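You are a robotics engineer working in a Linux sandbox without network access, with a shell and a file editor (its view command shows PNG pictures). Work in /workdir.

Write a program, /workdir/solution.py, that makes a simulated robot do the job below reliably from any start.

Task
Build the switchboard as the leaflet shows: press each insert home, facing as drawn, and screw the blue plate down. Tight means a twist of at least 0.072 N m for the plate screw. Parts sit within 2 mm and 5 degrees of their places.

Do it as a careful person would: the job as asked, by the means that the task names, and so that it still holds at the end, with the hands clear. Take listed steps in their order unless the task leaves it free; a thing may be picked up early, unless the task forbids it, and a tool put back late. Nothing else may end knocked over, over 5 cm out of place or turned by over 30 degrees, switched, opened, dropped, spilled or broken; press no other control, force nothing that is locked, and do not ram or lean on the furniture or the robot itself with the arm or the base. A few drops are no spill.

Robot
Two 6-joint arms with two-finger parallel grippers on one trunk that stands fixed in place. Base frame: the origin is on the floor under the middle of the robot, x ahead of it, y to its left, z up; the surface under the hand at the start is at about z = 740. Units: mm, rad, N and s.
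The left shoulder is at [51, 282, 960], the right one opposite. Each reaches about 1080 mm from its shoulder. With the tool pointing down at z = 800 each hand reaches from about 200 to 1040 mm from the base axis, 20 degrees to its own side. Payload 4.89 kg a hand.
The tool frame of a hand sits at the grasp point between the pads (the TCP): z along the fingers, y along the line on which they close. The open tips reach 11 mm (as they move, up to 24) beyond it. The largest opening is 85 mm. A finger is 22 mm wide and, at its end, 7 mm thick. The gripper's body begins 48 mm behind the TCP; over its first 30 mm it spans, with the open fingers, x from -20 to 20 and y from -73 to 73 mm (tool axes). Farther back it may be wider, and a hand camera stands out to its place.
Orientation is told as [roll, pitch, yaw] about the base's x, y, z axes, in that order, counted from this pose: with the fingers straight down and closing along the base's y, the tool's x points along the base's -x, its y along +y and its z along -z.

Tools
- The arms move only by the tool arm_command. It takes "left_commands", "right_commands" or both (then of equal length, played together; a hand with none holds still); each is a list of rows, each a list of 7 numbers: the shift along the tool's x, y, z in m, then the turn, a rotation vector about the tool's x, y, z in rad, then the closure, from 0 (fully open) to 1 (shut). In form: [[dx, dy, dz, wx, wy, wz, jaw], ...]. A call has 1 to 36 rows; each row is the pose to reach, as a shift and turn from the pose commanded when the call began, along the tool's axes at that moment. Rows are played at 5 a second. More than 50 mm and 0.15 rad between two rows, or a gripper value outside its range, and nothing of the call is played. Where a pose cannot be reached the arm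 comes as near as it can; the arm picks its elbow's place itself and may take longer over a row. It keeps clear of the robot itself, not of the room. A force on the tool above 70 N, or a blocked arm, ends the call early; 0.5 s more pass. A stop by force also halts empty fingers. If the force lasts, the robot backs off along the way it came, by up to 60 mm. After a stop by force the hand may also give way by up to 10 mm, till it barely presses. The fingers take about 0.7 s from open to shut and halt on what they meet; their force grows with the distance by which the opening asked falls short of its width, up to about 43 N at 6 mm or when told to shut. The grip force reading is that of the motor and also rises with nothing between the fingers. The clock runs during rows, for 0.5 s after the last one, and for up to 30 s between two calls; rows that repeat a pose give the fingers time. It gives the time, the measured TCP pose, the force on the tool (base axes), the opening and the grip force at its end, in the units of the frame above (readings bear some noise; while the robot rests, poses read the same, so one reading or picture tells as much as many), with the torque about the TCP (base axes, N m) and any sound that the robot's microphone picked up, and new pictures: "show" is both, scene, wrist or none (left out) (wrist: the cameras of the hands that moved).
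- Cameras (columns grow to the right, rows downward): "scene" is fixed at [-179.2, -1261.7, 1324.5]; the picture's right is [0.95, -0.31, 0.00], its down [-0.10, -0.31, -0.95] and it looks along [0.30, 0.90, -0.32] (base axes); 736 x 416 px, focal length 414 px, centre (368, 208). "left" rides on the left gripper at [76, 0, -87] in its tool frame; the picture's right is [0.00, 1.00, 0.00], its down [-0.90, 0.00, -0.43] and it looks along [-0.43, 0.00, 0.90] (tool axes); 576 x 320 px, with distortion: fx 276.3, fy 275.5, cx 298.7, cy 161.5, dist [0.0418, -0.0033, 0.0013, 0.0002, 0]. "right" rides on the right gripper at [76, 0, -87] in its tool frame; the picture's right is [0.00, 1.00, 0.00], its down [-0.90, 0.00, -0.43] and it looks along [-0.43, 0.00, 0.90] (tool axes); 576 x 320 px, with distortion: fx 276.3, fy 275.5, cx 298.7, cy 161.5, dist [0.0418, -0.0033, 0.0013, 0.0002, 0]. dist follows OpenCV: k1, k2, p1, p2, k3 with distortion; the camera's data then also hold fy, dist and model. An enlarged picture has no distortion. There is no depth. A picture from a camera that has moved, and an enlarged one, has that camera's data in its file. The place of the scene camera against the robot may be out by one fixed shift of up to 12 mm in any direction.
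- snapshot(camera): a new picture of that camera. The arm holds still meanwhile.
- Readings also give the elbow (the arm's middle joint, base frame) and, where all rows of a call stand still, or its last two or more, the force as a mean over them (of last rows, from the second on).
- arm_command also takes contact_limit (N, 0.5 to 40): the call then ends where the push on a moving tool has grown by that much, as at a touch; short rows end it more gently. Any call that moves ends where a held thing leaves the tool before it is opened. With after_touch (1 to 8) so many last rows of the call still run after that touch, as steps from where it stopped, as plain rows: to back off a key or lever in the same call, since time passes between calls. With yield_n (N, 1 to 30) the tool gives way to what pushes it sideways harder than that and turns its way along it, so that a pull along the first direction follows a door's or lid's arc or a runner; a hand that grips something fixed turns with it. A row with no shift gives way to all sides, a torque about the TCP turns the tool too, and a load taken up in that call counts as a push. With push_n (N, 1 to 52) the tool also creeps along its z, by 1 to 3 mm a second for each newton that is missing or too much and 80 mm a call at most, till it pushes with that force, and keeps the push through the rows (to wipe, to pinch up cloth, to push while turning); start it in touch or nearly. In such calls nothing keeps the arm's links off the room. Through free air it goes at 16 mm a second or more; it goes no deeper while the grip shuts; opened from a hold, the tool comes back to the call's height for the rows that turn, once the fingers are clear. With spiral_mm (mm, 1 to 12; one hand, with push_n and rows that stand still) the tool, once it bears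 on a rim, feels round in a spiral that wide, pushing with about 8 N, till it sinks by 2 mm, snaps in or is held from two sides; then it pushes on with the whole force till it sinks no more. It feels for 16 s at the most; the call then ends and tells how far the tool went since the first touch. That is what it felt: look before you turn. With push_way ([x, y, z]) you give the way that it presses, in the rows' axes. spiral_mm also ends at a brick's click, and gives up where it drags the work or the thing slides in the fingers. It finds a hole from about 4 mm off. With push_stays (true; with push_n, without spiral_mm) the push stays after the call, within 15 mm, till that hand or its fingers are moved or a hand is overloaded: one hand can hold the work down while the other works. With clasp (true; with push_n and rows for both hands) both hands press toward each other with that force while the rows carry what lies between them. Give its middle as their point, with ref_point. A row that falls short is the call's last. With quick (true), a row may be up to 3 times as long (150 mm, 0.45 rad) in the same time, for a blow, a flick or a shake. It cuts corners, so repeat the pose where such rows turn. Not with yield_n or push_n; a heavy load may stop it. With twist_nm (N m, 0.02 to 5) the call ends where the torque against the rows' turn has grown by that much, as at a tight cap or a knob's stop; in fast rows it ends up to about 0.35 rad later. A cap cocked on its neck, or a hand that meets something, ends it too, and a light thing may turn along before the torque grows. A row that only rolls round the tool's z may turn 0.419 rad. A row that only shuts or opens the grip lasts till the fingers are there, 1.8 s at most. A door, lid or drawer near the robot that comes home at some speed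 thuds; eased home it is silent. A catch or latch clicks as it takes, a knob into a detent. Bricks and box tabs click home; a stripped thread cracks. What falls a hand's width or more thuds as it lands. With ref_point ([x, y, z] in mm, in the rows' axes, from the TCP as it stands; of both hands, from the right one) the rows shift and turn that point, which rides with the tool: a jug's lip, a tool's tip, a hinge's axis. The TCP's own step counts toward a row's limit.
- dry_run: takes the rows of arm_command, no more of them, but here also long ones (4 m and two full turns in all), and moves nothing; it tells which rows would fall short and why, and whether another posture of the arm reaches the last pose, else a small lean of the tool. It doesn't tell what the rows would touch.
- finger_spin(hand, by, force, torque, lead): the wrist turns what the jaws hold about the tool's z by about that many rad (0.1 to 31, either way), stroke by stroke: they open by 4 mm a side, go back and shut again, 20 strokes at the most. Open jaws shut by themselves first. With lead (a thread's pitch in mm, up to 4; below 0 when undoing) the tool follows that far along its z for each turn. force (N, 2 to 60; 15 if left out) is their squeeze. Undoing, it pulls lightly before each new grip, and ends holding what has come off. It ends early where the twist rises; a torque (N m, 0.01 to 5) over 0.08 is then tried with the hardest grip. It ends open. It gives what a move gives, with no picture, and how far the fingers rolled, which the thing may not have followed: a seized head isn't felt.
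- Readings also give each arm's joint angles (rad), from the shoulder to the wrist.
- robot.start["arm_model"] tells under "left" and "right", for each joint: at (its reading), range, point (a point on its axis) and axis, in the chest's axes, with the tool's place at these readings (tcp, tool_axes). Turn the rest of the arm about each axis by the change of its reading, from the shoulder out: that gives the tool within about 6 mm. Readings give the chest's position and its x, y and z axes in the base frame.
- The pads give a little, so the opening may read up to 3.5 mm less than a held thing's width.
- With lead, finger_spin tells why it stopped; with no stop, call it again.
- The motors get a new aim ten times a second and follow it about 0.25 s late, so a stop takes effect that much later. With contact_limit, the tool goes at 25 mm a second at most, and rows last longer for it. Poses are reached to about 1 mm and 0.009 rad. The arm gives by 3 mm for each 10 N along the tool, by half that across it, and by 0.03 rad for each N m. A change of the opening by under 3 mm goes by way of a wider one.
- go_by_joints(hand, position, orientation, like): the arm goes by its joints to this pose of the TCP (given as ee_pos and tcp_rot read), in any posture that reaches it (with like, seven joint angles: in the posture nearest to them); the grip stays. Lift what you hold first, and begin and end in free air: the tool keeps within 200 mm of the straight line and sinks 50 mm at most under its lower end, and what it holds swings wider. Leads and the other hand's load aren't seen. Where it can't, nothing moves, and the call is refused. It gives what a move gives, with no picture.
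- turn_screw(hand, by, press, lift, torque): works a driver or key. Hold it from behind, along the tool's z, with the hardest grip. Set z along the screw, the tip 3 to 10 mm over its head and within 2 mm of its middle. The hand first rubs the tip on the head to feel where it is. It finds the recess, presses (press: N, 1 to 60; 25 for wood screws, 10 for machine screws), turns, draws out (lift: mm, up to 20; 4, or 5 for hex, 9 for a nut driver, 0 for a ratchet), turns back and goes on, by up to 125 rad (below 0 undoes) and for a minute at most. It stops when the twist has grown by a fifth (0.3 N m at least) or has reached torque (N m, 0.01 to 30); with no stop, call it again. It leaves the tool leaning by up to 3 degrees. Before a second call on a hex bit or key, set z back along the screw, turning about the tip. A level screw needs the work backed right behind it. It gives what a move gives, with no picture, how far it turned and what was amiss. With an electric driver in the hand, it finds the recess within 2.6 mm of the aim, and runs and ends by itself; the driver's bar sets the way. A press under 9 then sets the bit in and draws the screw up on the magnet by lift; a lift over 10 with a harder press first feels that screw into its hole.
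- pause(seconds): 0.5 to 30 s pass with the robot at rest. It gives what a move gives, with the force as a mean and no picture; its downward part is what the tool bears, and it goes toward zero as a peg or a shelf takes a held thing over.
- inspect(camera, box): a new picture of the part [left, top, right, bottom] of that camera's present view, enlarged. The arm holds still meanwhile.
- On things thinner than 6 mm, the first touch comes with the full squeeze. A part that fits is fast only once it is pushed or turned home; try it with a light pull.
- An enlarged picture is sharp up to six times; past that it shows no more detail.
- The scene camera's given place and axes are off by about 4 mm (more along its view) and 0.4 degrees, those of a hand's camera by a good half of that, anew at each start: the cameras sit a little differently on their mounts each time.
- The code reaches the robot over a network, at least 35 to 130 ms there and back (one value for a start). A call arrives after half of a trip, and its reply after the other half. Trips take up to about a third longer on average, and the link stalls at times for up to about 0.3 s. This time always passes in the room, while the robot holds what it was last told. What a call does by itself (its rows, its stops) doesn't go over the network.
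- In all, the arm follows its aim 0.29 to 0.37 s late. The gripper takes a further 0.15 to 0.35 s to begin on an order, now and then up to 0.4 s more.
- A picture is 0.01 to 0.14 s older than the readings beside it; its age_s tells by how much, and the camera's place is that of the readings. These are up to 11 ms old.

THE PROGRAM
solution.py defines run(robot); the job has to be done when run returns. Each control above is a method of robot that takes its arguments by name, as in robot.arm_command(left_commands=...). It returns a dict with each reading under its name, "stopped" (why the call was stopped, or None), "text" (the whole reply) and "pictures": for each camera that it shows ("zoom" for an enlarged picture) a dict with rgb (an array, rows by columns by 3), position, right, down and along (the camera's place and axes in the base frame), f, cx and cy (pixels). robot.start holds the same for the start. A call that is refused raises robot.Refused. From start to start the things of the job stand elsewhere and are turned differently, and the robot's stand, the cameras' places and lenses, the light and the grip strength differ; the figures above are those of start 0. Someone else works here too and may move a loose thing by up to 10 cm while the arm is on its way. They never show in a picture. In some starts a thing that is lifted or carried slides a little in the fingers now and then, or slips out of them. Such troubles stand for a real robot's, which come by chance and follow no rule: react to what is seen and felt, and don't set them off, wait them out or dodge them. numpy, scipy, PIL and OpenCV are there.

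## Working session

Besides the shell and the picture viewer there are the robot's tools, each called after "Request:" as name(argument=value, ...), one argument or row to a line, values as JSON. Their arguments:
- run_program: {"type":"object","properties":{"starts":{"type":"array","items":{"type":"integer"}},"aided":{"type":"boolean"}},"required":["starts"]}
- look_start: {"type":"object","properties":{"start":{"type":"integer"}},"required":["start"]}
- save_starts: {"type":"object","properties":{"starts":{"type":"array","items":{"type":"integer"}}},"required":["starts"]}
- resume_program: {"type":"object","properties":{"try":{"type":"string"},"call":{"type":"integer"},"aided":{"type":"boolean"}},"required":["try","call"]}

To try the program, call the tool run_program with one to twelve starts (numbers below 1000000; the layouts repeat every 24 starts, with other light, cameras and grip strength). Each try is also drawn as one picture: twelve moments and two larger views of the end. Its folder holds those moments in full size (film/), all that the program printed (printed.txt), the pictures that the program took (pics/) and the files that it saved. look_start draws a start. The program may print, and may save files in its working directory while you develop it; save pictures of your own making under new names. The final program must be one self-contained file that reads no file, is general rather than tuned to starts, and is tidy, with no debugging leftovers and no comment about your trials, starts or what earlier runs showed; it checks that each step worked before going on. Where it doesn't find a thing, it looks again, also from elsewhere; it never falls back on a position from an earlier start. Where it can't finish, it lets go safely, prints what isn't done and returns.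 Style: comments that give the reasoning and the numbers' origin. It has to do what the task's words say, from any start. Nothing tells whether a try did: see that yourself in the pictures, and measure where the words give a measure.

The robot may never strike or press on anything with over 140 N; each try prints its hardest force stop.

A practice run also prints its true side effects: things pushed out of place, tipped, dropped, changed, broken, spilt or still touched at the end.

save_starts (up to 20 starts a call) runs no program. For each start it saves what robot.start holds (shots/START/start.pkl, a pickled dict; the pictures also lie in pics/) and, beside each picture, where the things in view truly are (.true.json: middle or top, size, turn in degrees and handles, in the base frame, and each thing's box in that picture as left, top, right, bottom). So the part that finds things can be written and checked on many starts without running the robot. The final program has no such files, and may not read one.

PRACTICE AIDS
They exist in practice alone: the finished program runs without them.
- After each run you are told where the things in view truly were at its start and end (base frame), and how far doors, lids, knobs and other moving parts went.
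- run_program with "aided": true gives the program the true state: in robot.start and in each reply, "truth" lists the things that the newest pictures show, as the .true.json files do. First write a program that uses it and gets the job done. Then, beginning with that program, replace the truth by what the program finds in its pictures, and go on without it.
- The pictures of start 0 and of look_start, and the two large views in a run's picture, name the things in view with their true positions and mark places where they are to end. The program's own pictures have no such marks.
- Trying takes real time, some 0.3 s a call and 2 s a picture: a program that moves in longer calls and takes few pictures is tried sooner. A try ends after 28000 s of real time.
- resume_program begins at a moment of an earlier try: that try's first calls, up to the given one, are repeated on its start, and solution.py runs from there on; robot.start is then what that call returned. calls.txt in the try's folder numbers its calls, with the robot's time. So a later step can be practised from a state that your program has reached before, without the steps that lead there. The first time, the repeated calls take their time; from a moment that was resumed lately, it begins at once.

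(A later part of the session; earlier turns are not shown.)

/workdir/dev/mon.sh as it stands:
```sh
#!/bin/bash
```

```bash
cd /workdir && cat src/30_vision.py; cat dev/wrap.py dev/mk.sh dev/sub.py; cat dev/t30.py dev/t31.py; ls runs | tail -20
```

```text
# ----------------------------------------------------------------------------------- vision

class View:
    """A picture without distortion, the camera's pose, and what the hand hides in it."""

    def __init__(self, picture, in_hand):
        self.rgb = picture["rgb"].astype(np.float32)
        self.height, self.width = self.rgb.shape[:2]
        self.f, self.centre = picture["f"], np.array([picture["cx"], picture["cy"]])
        self.stated = camera_pose(picture)
        self.in_hand = in_hand                  # shapes, with their poses in the tool's frame

    def place(self, camera, tool):
        self.camera, self.tool = camera, tool
        self.blinds = [(shape, tool @ pose) for shape, pose in self.in_hand]
        return self

    def pixels(self, points):
        local = (points - self.camera[:3, 3]) @ self.camera[:3, :3]
        return self.centre + self.f * local[..., :2] / np.maximum(local[..., 2:], 1.0)

    def rays(self, pixels):
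        local = np.c_[(pixels - self.centre) / self.f, np.ones(len(pixels))]
        return local @ self.camera[:3, :3].T / np.linalg.norm(local, axis=1)[:, None]

    def inside(self, pixels, margin=2):
        size = np.array([self.width, self.height])
        return ((pixels > margin) & (pixels < size - 1 - margin)).all(-1)

    def colours(self, pixels):
        return cv2.remap(self.rgb, pixels.astype(np.float32), None, cv2.INTER_LINEAR,
                         borderMode=cv2.BORDER_REPLICATE)

    def scale(self, point):
        """Pixels to the mm at that point."""
        return self.f / max((point - self.camera[:3, 3]) @ self.camera[:3, 2], 1.0)


def camera_pose(picture):
    axes = np.array([picture["right"], picture["down"], picture["along"]], float).T
    pose = shift(*picture["position"])
    pose[:3, :3] = Rotation.from_matrix(axes).as_matrix()
    return pose


def render(scene, eye, rays):
    """Depth and colour along rays through a scene, which is a list of (shape, pose)."""
    depth, colour = np.full(len(rays), np.inf), np.tile(BENCH, (len(rays), 1))
    for shape, pose in scene:
        line = middle(shape, pose) - eye
        near = np.flatnonzero((rays @ line) ** 2 > line @ line - norm(shape.size) ** 2 / 4)
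        if len(near):
            far, shade = shape.cast(carry(inverse(pose), eye), rays[near] @ pose[:3, :3],
                                    pose[2, :3])
            nearer = far < depth[near]
            depth[near[nearer]], colour[near[nearer]] = far[nearer], shade[nearer]
    return depth, colour


class Edges:
    """The edges of a thing that a view should show.

    The step of colour that the model gives for an edge picks that edge out from shadows and
    from its neighbours, which step another way.
    """

    STEP = 0.5                                  # px between samples across an edge

    def __init__(self, view, shape, pose, others=()):
        eye = view.camera[:3, 3]
        own_eye = carry(inverse(pose), eye)
        points, tangents = shape.outline(own_eye)
        # Marks lie inside the outline, on faces that look up; they blur when seen at a graze.
        marks = (abs(points[:, :2]) < shape.size[:2] / 2 - 1.2).all(1) & (points[:, 2] > FOOT + 2)
        grazed = (own_eye - points)[:, 2] < 0.3 * np.linalg.norm(own_eye - points, axis=1)
        if shape is DRIVER:                     # its handle looks much alike from both ends
            marks, grazed = points[:, 2] < BIT + 1, False
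        shown = view.inside(view.pixels(carry(pose, points))) & ~(marks & grazed)
        points, tangents = points[shown], tangents[shown]
        world = carry(pose, points)
        at = view.pixels(world)
        along = view.pixels(carry(pose, points + 0.1 * tangents)) - at
        along /= np.linalg.norm(along, axis=1)[:, None] + 1e-9
        across = along[:, ::-1] * [-1, 1]
        # Rays right beside the edge tell whether it shows; rays 1.5 px off, whether it stands
        # clear of other edges.
        probes = np.vstack([at + k * across for k in (-0.05, 0.05, -1.5, 1.5)])
        depth, colour = render([(shape, pose), *others, *view.blinds], eye, view.rays(probes))
        depth, colour = depth.reshape(4, -1), colour.reshape(4, -1, 3)
        step, wider = colour[1] - colour[0], colour[3] - colour[2]
        strength = np.linalg.norm(step, axis=1)
        sooner = 2.5 if shape is DRIVER else 0.7        # a ray meets a thick rod before its flank
        keep = ((depth[:2].min(0) > np.linalg.norm(world - eye, axis=1) - sooner) & (strength > 0.3)
                & (np.linalg.norm(step - wider, axis=1) < 0.5 * strength))
        # Turn each normal toward the brighter side, so that one number takes up the blur's bias.
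        bright = np.where(step[keep].sum(1) > 0, 1.0, -1.0)[:, None]
        self.view, self.scale = view, view.scale(middle(shape, pose))
        self.points, self.marks, self.at = points[keep], marks[shown][keep], at[keep]
        self.across, self.step = across[keep] * bright, step[keep] * bright / strength[keep, None]
        # A step that only comes from shading may vanish in other light, so it counts for less.
        self.trust = np.minimum(strength[keep], 1.0) ** 2

    def match(self, reach):
        """Picks for each edge the steepest slope within reach of where it should be."""
        self.reach = reach = max(2.0, reach * self.scale)
        self.found, self.weight = self.at, self.trust
        if len(self.at):
            offsets = np.arange(-round(reach) - 3, round(reach) + 3.1, self.STEP)
            line = self.at[:, None] + offsets[:, None] * self.across[:, None]
            along = self.across[:, None, ::-1] * [-1, 1]
            seen = sum(self.view.colours(line + k * along) for k in (-1, 0, 1)) / 3
            slope = gaussian_filter1d((seen * self.step[:, None]).sum(2), 1.8, axis=1,
                                      order=1) / self.STEP
            inner, offsets = slope[:, 1:-1], offsets[1:-1]
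            peak = (inner >= slope[:, :-2]) & (inner > slope[:, 2:]) & (abs(offsets) <= reach)
            worth = np.where(peak, inner * np.exp(-(offsets / reach) ** 2), 0)
            best, index = worth.argmax(1), np.arange(len(slope))
            a, b, c = (slope[index, best + k] for k in range(3))
            offset = offsets[best] + self.STEP * (a - c) / (2 * np.minimum(a - 2 * b + c, -1e-6))
            self.found = self.at + np.clip(offset, -99, 99)[:, None] * self.across
            # Grain gives slopes up to about 3 grey levels a pixel; from 15 on an edge is plain.
            self.weight = np.where(worth.max(1) > 0, np.clip((b - 3) / 12, 0, 1), 0) * self.trust
        return self

    def misses(self, pose):
        return ((self.view.pixels(carry(pose, self.points)) - self.found) * self.across).sum(1)


def nudged(pose, change, axes, pivot):
    """The pose shifted along and turned about the given axes, through the point pivot."""
    return (shift(*(pivot + axes @ change[:3])) @ turn(*(axes @ change[3:6]))
            @ shift(*-pivot) @ pose)


def sweep(views, shape, pose, reach, swing, others=()):
    """Tries a grid of shifts and turns on the bench; gives the pose with the most edges met."""
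    pivot, steps = middle(shape, pose), np.linspace(-1, 1, 17 if swing else 41)
    turns = np.linspace(-swing, swing, 7) if swing else [0.0]
    grid = np.array(list(itertools.product(reach * steps, reach * steps, turns)), np.float32)
    votes = np.zeros(len(grid))
    for view in views:
        edges = Edges(view, shape, pose, others)
        some = slice(None, None, len(edges.at) // 120 + 1)
        if len(edges.at):
            at, moves = edges.at[some], []
            for change in np.eye(6)[[0, 1, 5]] * 0.01:
                moved = carry(nudged(pose, change, np.eye(3), pivot), edges.points[some])
                moves.append((view.pixels(moved) - at) / 0.01)
            spots = np.tensordot(grid, np.float32(moves), 1) + np.float32(at)
            blur = max(0.9, reach / len(steps) * edges.scale)
            smooth = cv2.GaussianBlur(view.rgb, (0, 0), blur) * blur / 2
            slope = sum(np.einsum("gnc,nc->gn", cv2.remap(
                cv2.Sobel(smooth, -1, 1 - axis, axis, ksize=1), spots, None, cv2.INTER_LINEAR),
                np.float32(edges.step * edges.across[:, [axis]])[some]) for axis in (0, 1))
            votes += slope.clip(-8, 20) @ edges.trust[some] * some.step
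    # Where the edges leave a way open, the least shift wins.
    x, y, yaw = grid[np.argmax((votes + 1) * (1 - 0.03 * np.hypot(*grid.T[:2]) / reach))]
    return nudged(pose, np.array([x, y, 0, 0, 0, yaw]), np.eye(3), pivot)


def strictly(marks, outline):
    """The inserts share their outlines, so marks that should show and do not spoil the grade."""
    return outline * np.interp(marks, [0, 0.2, 0.45, 0.9], [0, 0.3, 0.8, 1])


def mildly(marks, outline):
    """For a thing that is known already; the hand's shadow may dim its marks."""
    return (marks + outline) / 2


def fit(views, shape, pose, freedom, reaches=(2.5, 1.2, 0.6), others=(), axes=np.eye(3),
        judge=mildly):
    """Lays a shape's edges on those in the views.  Gives its pose and a grade from 0 to 1.

    freedom is how far it is expected to be off, along and about the axes.  The grade is what
    judge makes of two shares of edges met: that of its marks and that of its outline.
    """
    start, pivot = pose, middle(shape, pose)
    freedom = np.append(freedom, 0.3)           # last: the blur's bias in px
    change = np.zeros(7)
    fine = {SCREW: 0.68, DRIVER: 1.6}.get(shape, 1.0)   # edges close together; a rough model
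    for reach in reaches:
        edges = [Edges(view, shape, pose, others).match(reach * fine) for view in views]
        weight = np.concatenate([[]] + [edge.weight for edge in edges])
        if weight.sum() < 2:
            return pose, 0.0

        def misses(change):
            moved = nudged(start, change * freedom, axes, pivot)
            return np.concatenate([edge.misses(moved) for edge in edges]) - change[6] * freedom[6]

        slack = max(0.5, edges[0].reach / 5)
        for _ in range(4):                      # Gauss-Newton, with Cauchy weights against strays
            miss = misses(change)
            slopes = np.array([misses(change + 1e-3 * e) - miss for e in np.eye(7)]).T / 1e-3
            weighted = slopes.T * weight / (1 + (miss / slack) ** 2)
            change -= np.linalg.solve(weighted @ slopes + np.eye(7), weighted @ miss + change)
        pose = nudged(start, change * freedom, axes, pivot)
    trust, marks = (np.concatenate([getattr(edge, name) for edge in edges])
                    for name in ("trust", "marks"))
    close = np.concatenate([np.full(len(edge.at), max(1.0, 0.55 * fine * edge.scale))
                            for edge in edges])
    met = trust * (abs(misses(change)) < close) * (weight > 0.15 * trust)
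    # Marks that are out of sight count as half met; an outline that is out of sight, as missed.
    return pose, judge((met[marks].sum() + 1) / (trust[marks].sum() + 2),
                       met[~marks].sum() / (trust[~marks].sum() + 1))


# ---- dev wrapper
import pickle, time, sys, contextlib, traceback
np.set_printoptions(suppress=True, precision=1, linewidth=250)
def P6(T): return np.r_[T[:3, 3], np.degrees(rotation_of(T))].round(1)
def PY(T): return '(%.1f %.1f %.1f y%.1f t%.1f)'%(*T[:3,3],math.degrees(yaw_of(T)),math.degrees(tilt_of(T)))
def PT(T): return '[%.1f %.1f %.1f y%.0f l%.2f]'%(*T[:3,3],math.degrees(yaw_of(T@DOWN)),norm(lean_of(T)))
ST=dict(depth=0,t=0,views=0,quiet=0,job=None,calls=0)
def show(x):
    if isinstance(x,Shape): return x.name
    if isinstance(x,Thing): return x.shape.name+PY(x.pose)
    if isinstance(x,Arm): return x.side
    if isinstance(x,Plan): return 'Plan(%.2f %s %s w%.0f %s %s)'%(x.cost,x.arm.side,show(x.thing),x.grasp.width,PT(x.pose@x.grasp.tool) if x.thing else '', 'seat'+PY(x.seat) if x.seat is not None else 'spot'+PY(x.spot))
    if isinstance(x,View): return 'v%d'%getattr(x,'n',-1)
    if isinstance(x,np.ndarray) and x.shape==(4,4): return PY(x)
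    if isinstance(x,(float,np.floating)): return '%.2f'%x
    if isinstance(x,(list,tuple)): return '['+' '.join(show(i) for i in x[:6])+']' if not(x and isinstance(x[0],tuple) and isinstance(x[0][0],Shape)) else '..'
    if callable(x): return ''
    return str(x)
def say(*a):
    if not ST.get('mute'): print('%5.0f'%ST['t'],' '*ST['depth']+' '.join(map(str,a)),flush=True)
def trace(owner,name,head=True,after=None):
    f=getattr(owner,name)
    def g(self,*a,**k):
        if head: say('>',name,*map(show,a))
        ST['depth']+=1
        try: r=f(self,*a,**k)
        except Trouble as e:
            ST['depth']-=1; say('!',name,e); raise
        ST['depth']-=1
        if r is not None or not head or after: say('<',name,*([] if head else map(show,a)),'->',show(r),after(self,*a) if after else '')
        return r
    setattr(owner,name,g)
def armstate(a,*x): return 'tq%.2f '%a.reply[a.side+'_ft_torque'][2]+'%s F%s w%.1f %s %s'%(PT(a.pose),a.force,a.opening,[l for l in a.text.split('\n') if l.startswith(('heard','the '))] or '',a.stopped[:70])
for n in 'find_board','seek','survey','pick','set_down','recover','press_in','lay_plate','start_screw','install','tighten','faults','use','find_tip','check_driver','put_back':
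    if hasattr(Job,n): trace(Job,n)
trace(Job,'calibrate',after=lambda s,a:(P6(a.fix),a.bias,PY(s.base)))
for n in 'measure','plan','guesses','comes_up':
    if hasattr(Job,n): trace(Job,n,False)
trace(Job,'track_board',False,lambda s,*a:PY(s.base))
trace(Job,'check_hold',False,lambda s,a:P6(a.held@DOWN))
for n in ('push','grip'): trace(Arm,n,False,armstate)
_stroke=Job.stroke
def stroke(self,arm,hole):
    ST['mute']=1
    try: r=_stroke(self,arm,hole)
    finally: ST['mute']=0
    T=[]
    if 'truth' in arm.robot.start:
        p=carry(self.base,[*hole,0])[:2]
        T=[(t['yaw'],t['centre'][2]) for t in arm.robot.snapshot(camera=arm.side)['truth'] if t['name']=='plate screw' and norm(np.array(t['centre'][:2])-p)<12]
    pose=arm.load.pose
    say('K h%.1f'%self.tip_height(arm),'off',carry(inverse(self.base),pose[:3,3])[:2]-hole,'F',arm.force,'sw%.0f'%math.degrees(SWEEP-wrap(yaw_of(pose)-arm.bearing(pose[:3,3])-math.pi)),'held',arm.held[:3,3],'sl%.3f'%norm(lean_of(inverse(arm.held))),PY(self.base)[1:-6],ST.get('st',''),arm.stopped[30:50],[l for l in arm.text.split('\n') if l.startswith(('heard','the '))] or '',T or '')
    return r
Job.stroke=stroke
_sight=Job.sight_tip
def sight_tip(self,arm):
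    ST['mute']=1; a=arm.load.pose; b=self.base
    try: r=_sight(self,arm)
    finally: ST['mute']=0
    ST['st']='v%d tip%s'%(ST['views']-1,(inverse(a)@arm.load.pose)[:2,3])
    if not r: say('sight_tip failed',ST['st'])
    return r
Job.sight_tip=sight_tip
_lower=Job.lower_tip
def lower_tip(self,arm,by):
    if abs(by)>0.35: say('lower_tip %.1f'%by)
    return _lower(self,arm,by)
Job.lower_tip=lower_tip
trace(Arm,'servo',False,lambda a,g,*x:(a.pose-g)[:3,3])
_read=Arm.read
def read(self,reply): ST['t']=reply['t']; ST['calls']+=1; self.reply=reply; _read(self,reply)
Arm.read=read
_look=Arm.look
def look(self,*a,**k):
    v=_look(self,*a,**k); v.n=ST['views']; ST['views']+=1; j=ST['job']
    with open('views.pkl','ab') as f: pickle.dump(dict(n=v.n,jpg=cv2.imencode('.png',v.rgb.astype(np.uint8))[1],f=v.f,centre=v.centre,stated=v.stated,camera=v.camera,tool=v.tool,opening=self.opening,side=self.side,load=self.load and (self.load.shape.name,self.held),scene=[(s.name,p) for s,p in j.scene()],lost=[(t.shape.name,t.pose) for t in j.loose if not t.known]),f)
    return v
Arm.look=look
_fit=fit
def fit(views,shape,pose,*a,**k):
    r=_fit(views,shape,pose,*a,**k)
    if not ST['quiet']: say('  fit',show(views),shape.name,PY(r[0]),'d',(middle(shape,r[0])-middle(shape,pose)),'%.1f'%math.degrees(gap(r[0],pose)[1]),'g%.2f'%r[1])
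    return r
_rec=recognise
def recognise(views,shape,pose,*a,**k):
    ST['quiet']+=1; r=_rec(views,shape,pose,*a,**k); ST['quiet']-=1
    if r[1]>0.3 or len(views)<5: say('  rec',show(views),shape.name,PY(r[0]),'d',(middle(shape,r[0])-middle(shape,pose)),'%.1f'%math.degrees(gap(r[0],pose)[1]),'g%.2f'%r[1])
    return r
_init=Job.__init__
def init(self,robot): ST['job']=self; _init(self,robot)
Job.__init__=init
_learn=Job.learn
def learn(self,views):
    _learn(self,views); b=self.bench; np.savez_compressed('bench.npz',bare=b.bare,open=b.open,clutter=b.clutter)
Job.learn=learn
_run=run
def run(robot):
    t0=time.time(); real=sys.stdout; notes=[]
    class Tee:
        def __init__(s,f): s.f=f
        def write(s,x):
            s.f.write(x)
            if x[:1].isalpha() and x[:5]!='STATE': notes.append(x[:80])
        def flush(s): s.f.flush()
    with open('out.txt','w') as f, contextlib.redirect_stdout(Tee(f)):
        try: _run(robot)
        except Exception: traceback.print_exc(file=f); notes.append(traceback.format_exc()[-300:])
    print('%.0fs real, %d calls, %d views'%(time.time()-t0,ST['calls'],ST['views']),*notes[:7],sep='\n')
#!/bin/bash
# usage: mk.sh [extra files]; builds solution.py from src plus extras, and dev/S.py for offline use
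cd /workdir; cat src/*.py "$@" > solution.py; cat src/*.py dev/dbg.py > dev/S.py; python3 -m py_compile solution.py
def sub(p,*pairs):
    s=open(p).read()
    for a,b in zip(pairs[::2],pairs[1::2]):
        assert s.count(a)==1,(p,a,s.count(a)); s=s.replace(a,b)
    open(p,'w').write(s)
import sys; sys.path.insert(0,'dev')
from S import *
class R: pass
A=[]
for s in range(24):
    r=R(); r.start=pickle.load(open('shots/%d/start.pkl'%s,'rb')); A.append((Arm(r,'right'),[p for sh,p in truth_all(s) if sh is BASE][0]))
print(np.array([[*a.mount[:3,3],math.acos(a.mount[2,2]),a.lens[0],*a.lens[1],*a.frame,*a.foot] for a,_ in A]).T)
for G in 112,115:
  for phi in .64,.68,.72,.76,.8:
    g=grasp_at(shift(z=G),phi,math.pi,26,5); tip=inverse(g.tool)[:3,3]; vs=[]; sp=[]
    for a,base in A:
        l=carry(inverse(a.mount),tip); vs.append(a.lens[1][1]+a.lens[0]*l[1]/l[2])
        for x,y in HOLES:
            p=carry(base,[x,y,RIM+SHEET+12])
            sp.append(min(a.posture(shift(*p)@turn(z=a.bearing(p)+math.pi+w)@g.tool)[0] for w in(-.88,0,.88)))
    print(G,phi,tip,'v %.0f..%.0f'%(min(vs),max(vs)),np.sort(sp)[:4])
import sys; sys.path.insert(0,'dev')
import S
from S import *
import inspect as I
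src=I.getsource(S.scan)
old="    window = (abs(spots[..., :2]) < box[:, :2].max(0) + 6).all(2).astype(np.float32)\n"
def variant(code):
    g=dict(S.__dict__); exec(src.replace(old,old+code),g); return g['scan']
VAR={'box':scan,
 'sil':variant("    window = np.float32(np.linalg.norm(drawn - PLAIN, axis=2) > 0.8)\n"),
 'sil+':variant("    window = cv2.dilate(np.float32(np.linalg.norm(drawn - PLAIN, axis=2) > 0.8), disc(1))\n"),
 'sil++':variant("    window = cv2.dilate(np.float32(np.linalg.norm(drawn - PLAIN, axis=2) > 0.8), disc(2))\n")}
C=[('032_start43',[8,9,10,11],None),('032_start28',[6,7,8,9],None),('032_start28',[146,147,148],(581,-400)),('032_start28',[170,171,172],(581,-500)),
('032_start33',[186,187,188],(760,-390)),('032_start33',[189,190,191],(760,-390)),('032_start33',[289,290,291],(710,-395)),('032_start33',[292,293,294],(710,-395)),('031_start5',[105,106,107],(800,80)),('031_start5',[108,109,110],(800,80)),
('032_start30',None,None),('032_start44',None,None),('032_start34',None,None),('032_start33',None,None)]
R={}
for f,ns,p in C:
    if f not in R: R={f:load_run('runs/'+f)}
    if ns is None:
        W=[view_of(d) for d in R[f][:40]]
        W=[v for v in W if v.width>=560 and v.camera[2,3]>1080 and v.scene and v.scene[0][0] is BASE and len(v.scene)==1][-8:]
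    else: W=[view_of(R[f][n]) for n in ns]
    scene=W[-1].scene; ev=[Evidence(v,scene) for v in W]; b=scene[0][1][:2,3]
    low,high=(b-(300,620),b+(400,620)) if p is None else (np.array(p)-150,np.array(p)+150)
    print(f,[v.n for v in W])
    for name,fn in VAR.items():
        G=fn(ev,DRIVER,shift(z=TABLE)@resting(DRIVER)[0],low,high,4)
        out=[]
        for q,l in G:
            q2,g=recognise(W,DRIVER,q,scene,4); out.append('%.2f/%.2f'%(l,g)+('(%.0f %.0f)'%tuple(q2[:2,3]) if g>0.3 else ''))
        print('   ',name,*out)
027_start5
027_start8
028_start5
028_start8
029_start13
029_start5
029_start8
030_start13
030_start5
031_start13
031_start20
031_start5
031_start8
032_start28
032_start30
032_start33
032_start34
032_start43
032_start44
033_start4
```

```bash
cd /workdir && cat dev/mon.sh; tail -5 /tmp/mon.log; ps aux | head -20; cat dev/dbg.py; ls dev; head -c 1500 runs/032_start34/printed.txt
```

```text
#!/bin/bash
03:03:11 360 3626 0.12 16348 python3.13 14036 process_api 5092 bash 4220 mon.sh 
03:05:11 580 3406 1.12 278752 python3.13 16348 python3.13 14060 process_api 5092 bash 
03:07:11 369 3618 0.49 16348 python3.13 14064 process_api 5092 bash 4228 mon.sh 
03:09:11 354 3632 0.10 16348 python3.13 14208 process_api 5092 bash 4228 mon.sh 
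USER       PID %CPU %MEM    VSZ   RSS TTY      STAT START   TIME COMMAND
root         1  0.6  0.3  69424 14208 ?        S<Ll Dec21   4:17 /process_api --firecracker-init --addr 0.0.0.0:2024 --max-ws-buffer-size 32768 --block-local-connections --log-vsock-port 5002 --control-vsock-port 5001 --listen-vsock-port 2024 --tcp-readiness-only --auth-required
root         2  0.0  0.0      0     0 ?        S    Dec21   0:00 [kthreadd]
root         3  0.0  0.0      0     0 ?        S    Dec21   0:00 [pool_workqueue_release]
root         4  0.0  0.0      0     0 ?        I<   Dec21   0:00 [kworker/R-rcu_gp]
root         5  0.0  0.0      0     0 ?        I<   Dec21   0:00 [kworker/R-sync_wq]
root         6  0.0  0.0      0     0 ?        I<   Dec21   0:00 [kworker/R-kvfree_rcu_reclaim]
root         7  0.0  0.0      0     0 ?        I<   Dec21   0:00 [kworker/R-slub_flushwq]
root         8  0.0  0.0      0     0 ?        I<   Dec21   0:00 [kworker/R-netns]
root        10  0.0  0.0      0     0 ?        I<   Dec21   0:00 [kworker/0:0H-events_highpri]
root        12  0.0  0.0      0     0 ?        I    Dec21   0:02 [kworker/u8:0-events_unbound]
root        13  0.0  0.0      0     0 ?        I<   Dec21   0:00 [kworker/R-mm_percpu_wq]
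root        14  0.0  0.0      0     0 ?        S    Dec21   0:00 [ksoftirqd/0]
root        15  0.0  0.0      0     0 ?        I    Dec21   0:08 [rcu_preempt]
root        16  0.0  0.0      0     0 ?        S    Dec21   0:00 [rcu_exp_par_gp_kthread_worker/0]
root        17  0.0  0.0      0     0 ?        S    Dec21   0:00 [rcu_exp_gp_kthread_worker]
root        18  0.0  0.0      0     0 ?        S    Dec21   0:00 [migration/0]
root        19  0.0  0.0      0     0 ?        I<   Dec21   0:00 [kworker/R-vmap_drain]
root        20  0.0  0.0      0     0 ?        I<   Dec21   0:00 [kworker/R-vmap_drain_helpers]
root        21  0.0  0.0      0     0 ?        S    Dec21   0:00 [cpuhp/0]


# ---- dev helpers
import pickle, time
np.set_printoptions(suppress=True, precision=2, linewidth=200)
def draw(view, shape, pose, others=(), s=2, reach=1.0, im=None):
    if im is None: im = cv2.resize(view.rgb.astype(np.uint8), None, fx=s, fy=s, interpolation=cv2.INTER_CUBIC)
    e = Edges(view, shape, pose, others).match(reach)
    for a, b, w in zip(e.at, e.found, e.weight):
        if w > 0.1: cv2.circle(im, tuple(np.round((b + 0.5) * s - 0.5).astype(int)), 1, (255, 0, 0), -1)
        cv2.circle(im, tuple(np.round((a + 0.5) * s - 0.5).astype(int)), 1, (0, 255, 0), -1)
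    return im
NAMES = {'wooden switchboard base': BASE, 'blue face plate': PLATE, 'three pin socket': SOCKET, 'iron regulator': REGULATOR, 'fuse base': FUSE_BASE, 'red main switch': MAIN_SWITCH, 'cream switch': SWITCH, 'green pilot lamp': LAMP, 'black charging outlet': OUTLET, 'white fuse bridge': BRIDGE, 'plate screw': SCREW, 'DRV': DRIVER}
def true_things(T): return [(NAMES[t['name']], on_table(*t['centre'][:2], math.radians(t['yaw']))) for t in T if t['name'] in NAMES]
def P6(T): return np.r_[T[:3, 3], np.degrees(rotation_of(T))].round(2)
def load_view(d, opening=None):
    v = View.__new__(View); v.rgb = d['rgb'].astype(np.float32); v.height, v.width = v.rgb.shape[:2]
    v.f, v.centre, v.stated, v.camera, v.tool = d['f'], d['centre'], d['stated'], d['camera'], d['tool']
    w = d.get('opening', 85) if opening is None else opening
    v.blinds = [(finger_shape(w), v.tool)] if v.tool is not None else []
    return v
def truth_of(s):
    import json
    return true_things(json.load(open('/workdir/shots/%d/pics/000_left.true.json'%(s%24)))['things'])
def truth_all(s,L=()):
    import json; T={}
    for c in 'left','right','scene':
        for t in json.load(open('/workdir/shots/%d/pics/000_%s.true.json'%(s%24,c)))['things']: T[t['name'],tuple(t['centre'])]=t
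    for n,d in L:
        if n=='survey':
            for t in d['truth']: T[t['name'],tuple(t['centre'])]=t
    return true_things(T.values())

BY={s.name:s for s in NAMES.values()}
def load_run(folder):
    V=[]
    with open(folder+'/views.pkl','rb') as f:
        while True:
            try: d=pickle.load(f)
            except Exception: break
            V.append(d)
    return V
def view_of(d):
    v=load_view(dict(d,rgb=cv2.imdecode(d['jpg'],1))); v.scene=[(BY[n],p) for n,p in d['scene']]; v.n=d['n']; return v
S.py
core1.py
dbg.py
fast.py
lib0.py
m1.py
m2.py
m3.py
m4.py
mk.sh
mon.sh
mont.py
old50.py
skip.py
sub.py
t1.py
t10.py
t11.py
t12.py
t13.py
t14.py
t15.py
t16.py
t17.py
t18.py
t19.py
t2.py
t20.py
t21.py
t22.py
t23.py
t24.py
t25.py
t26.py
t27.py
t28.py
t29.py
t3.py
t30.py
t31.py
t4.py
t5.py
t6.py
t7.py
t8.py
t9.py
v1.py
v2.py
wrap.py
x1.py
x10.py
x11.py
x2.py
x3.py
x4.py
x4h.py
x5.py
x6.py
x7.py
x8.py
x9.py
xa.py
xb.py
xc.py
xd.py
xe.py
xf.py
xg.py
xh.py
xi.py
4295s real, 1195 calls, 364 views
The screwdriver: it has shifted too far in the fingers; trying again.
```

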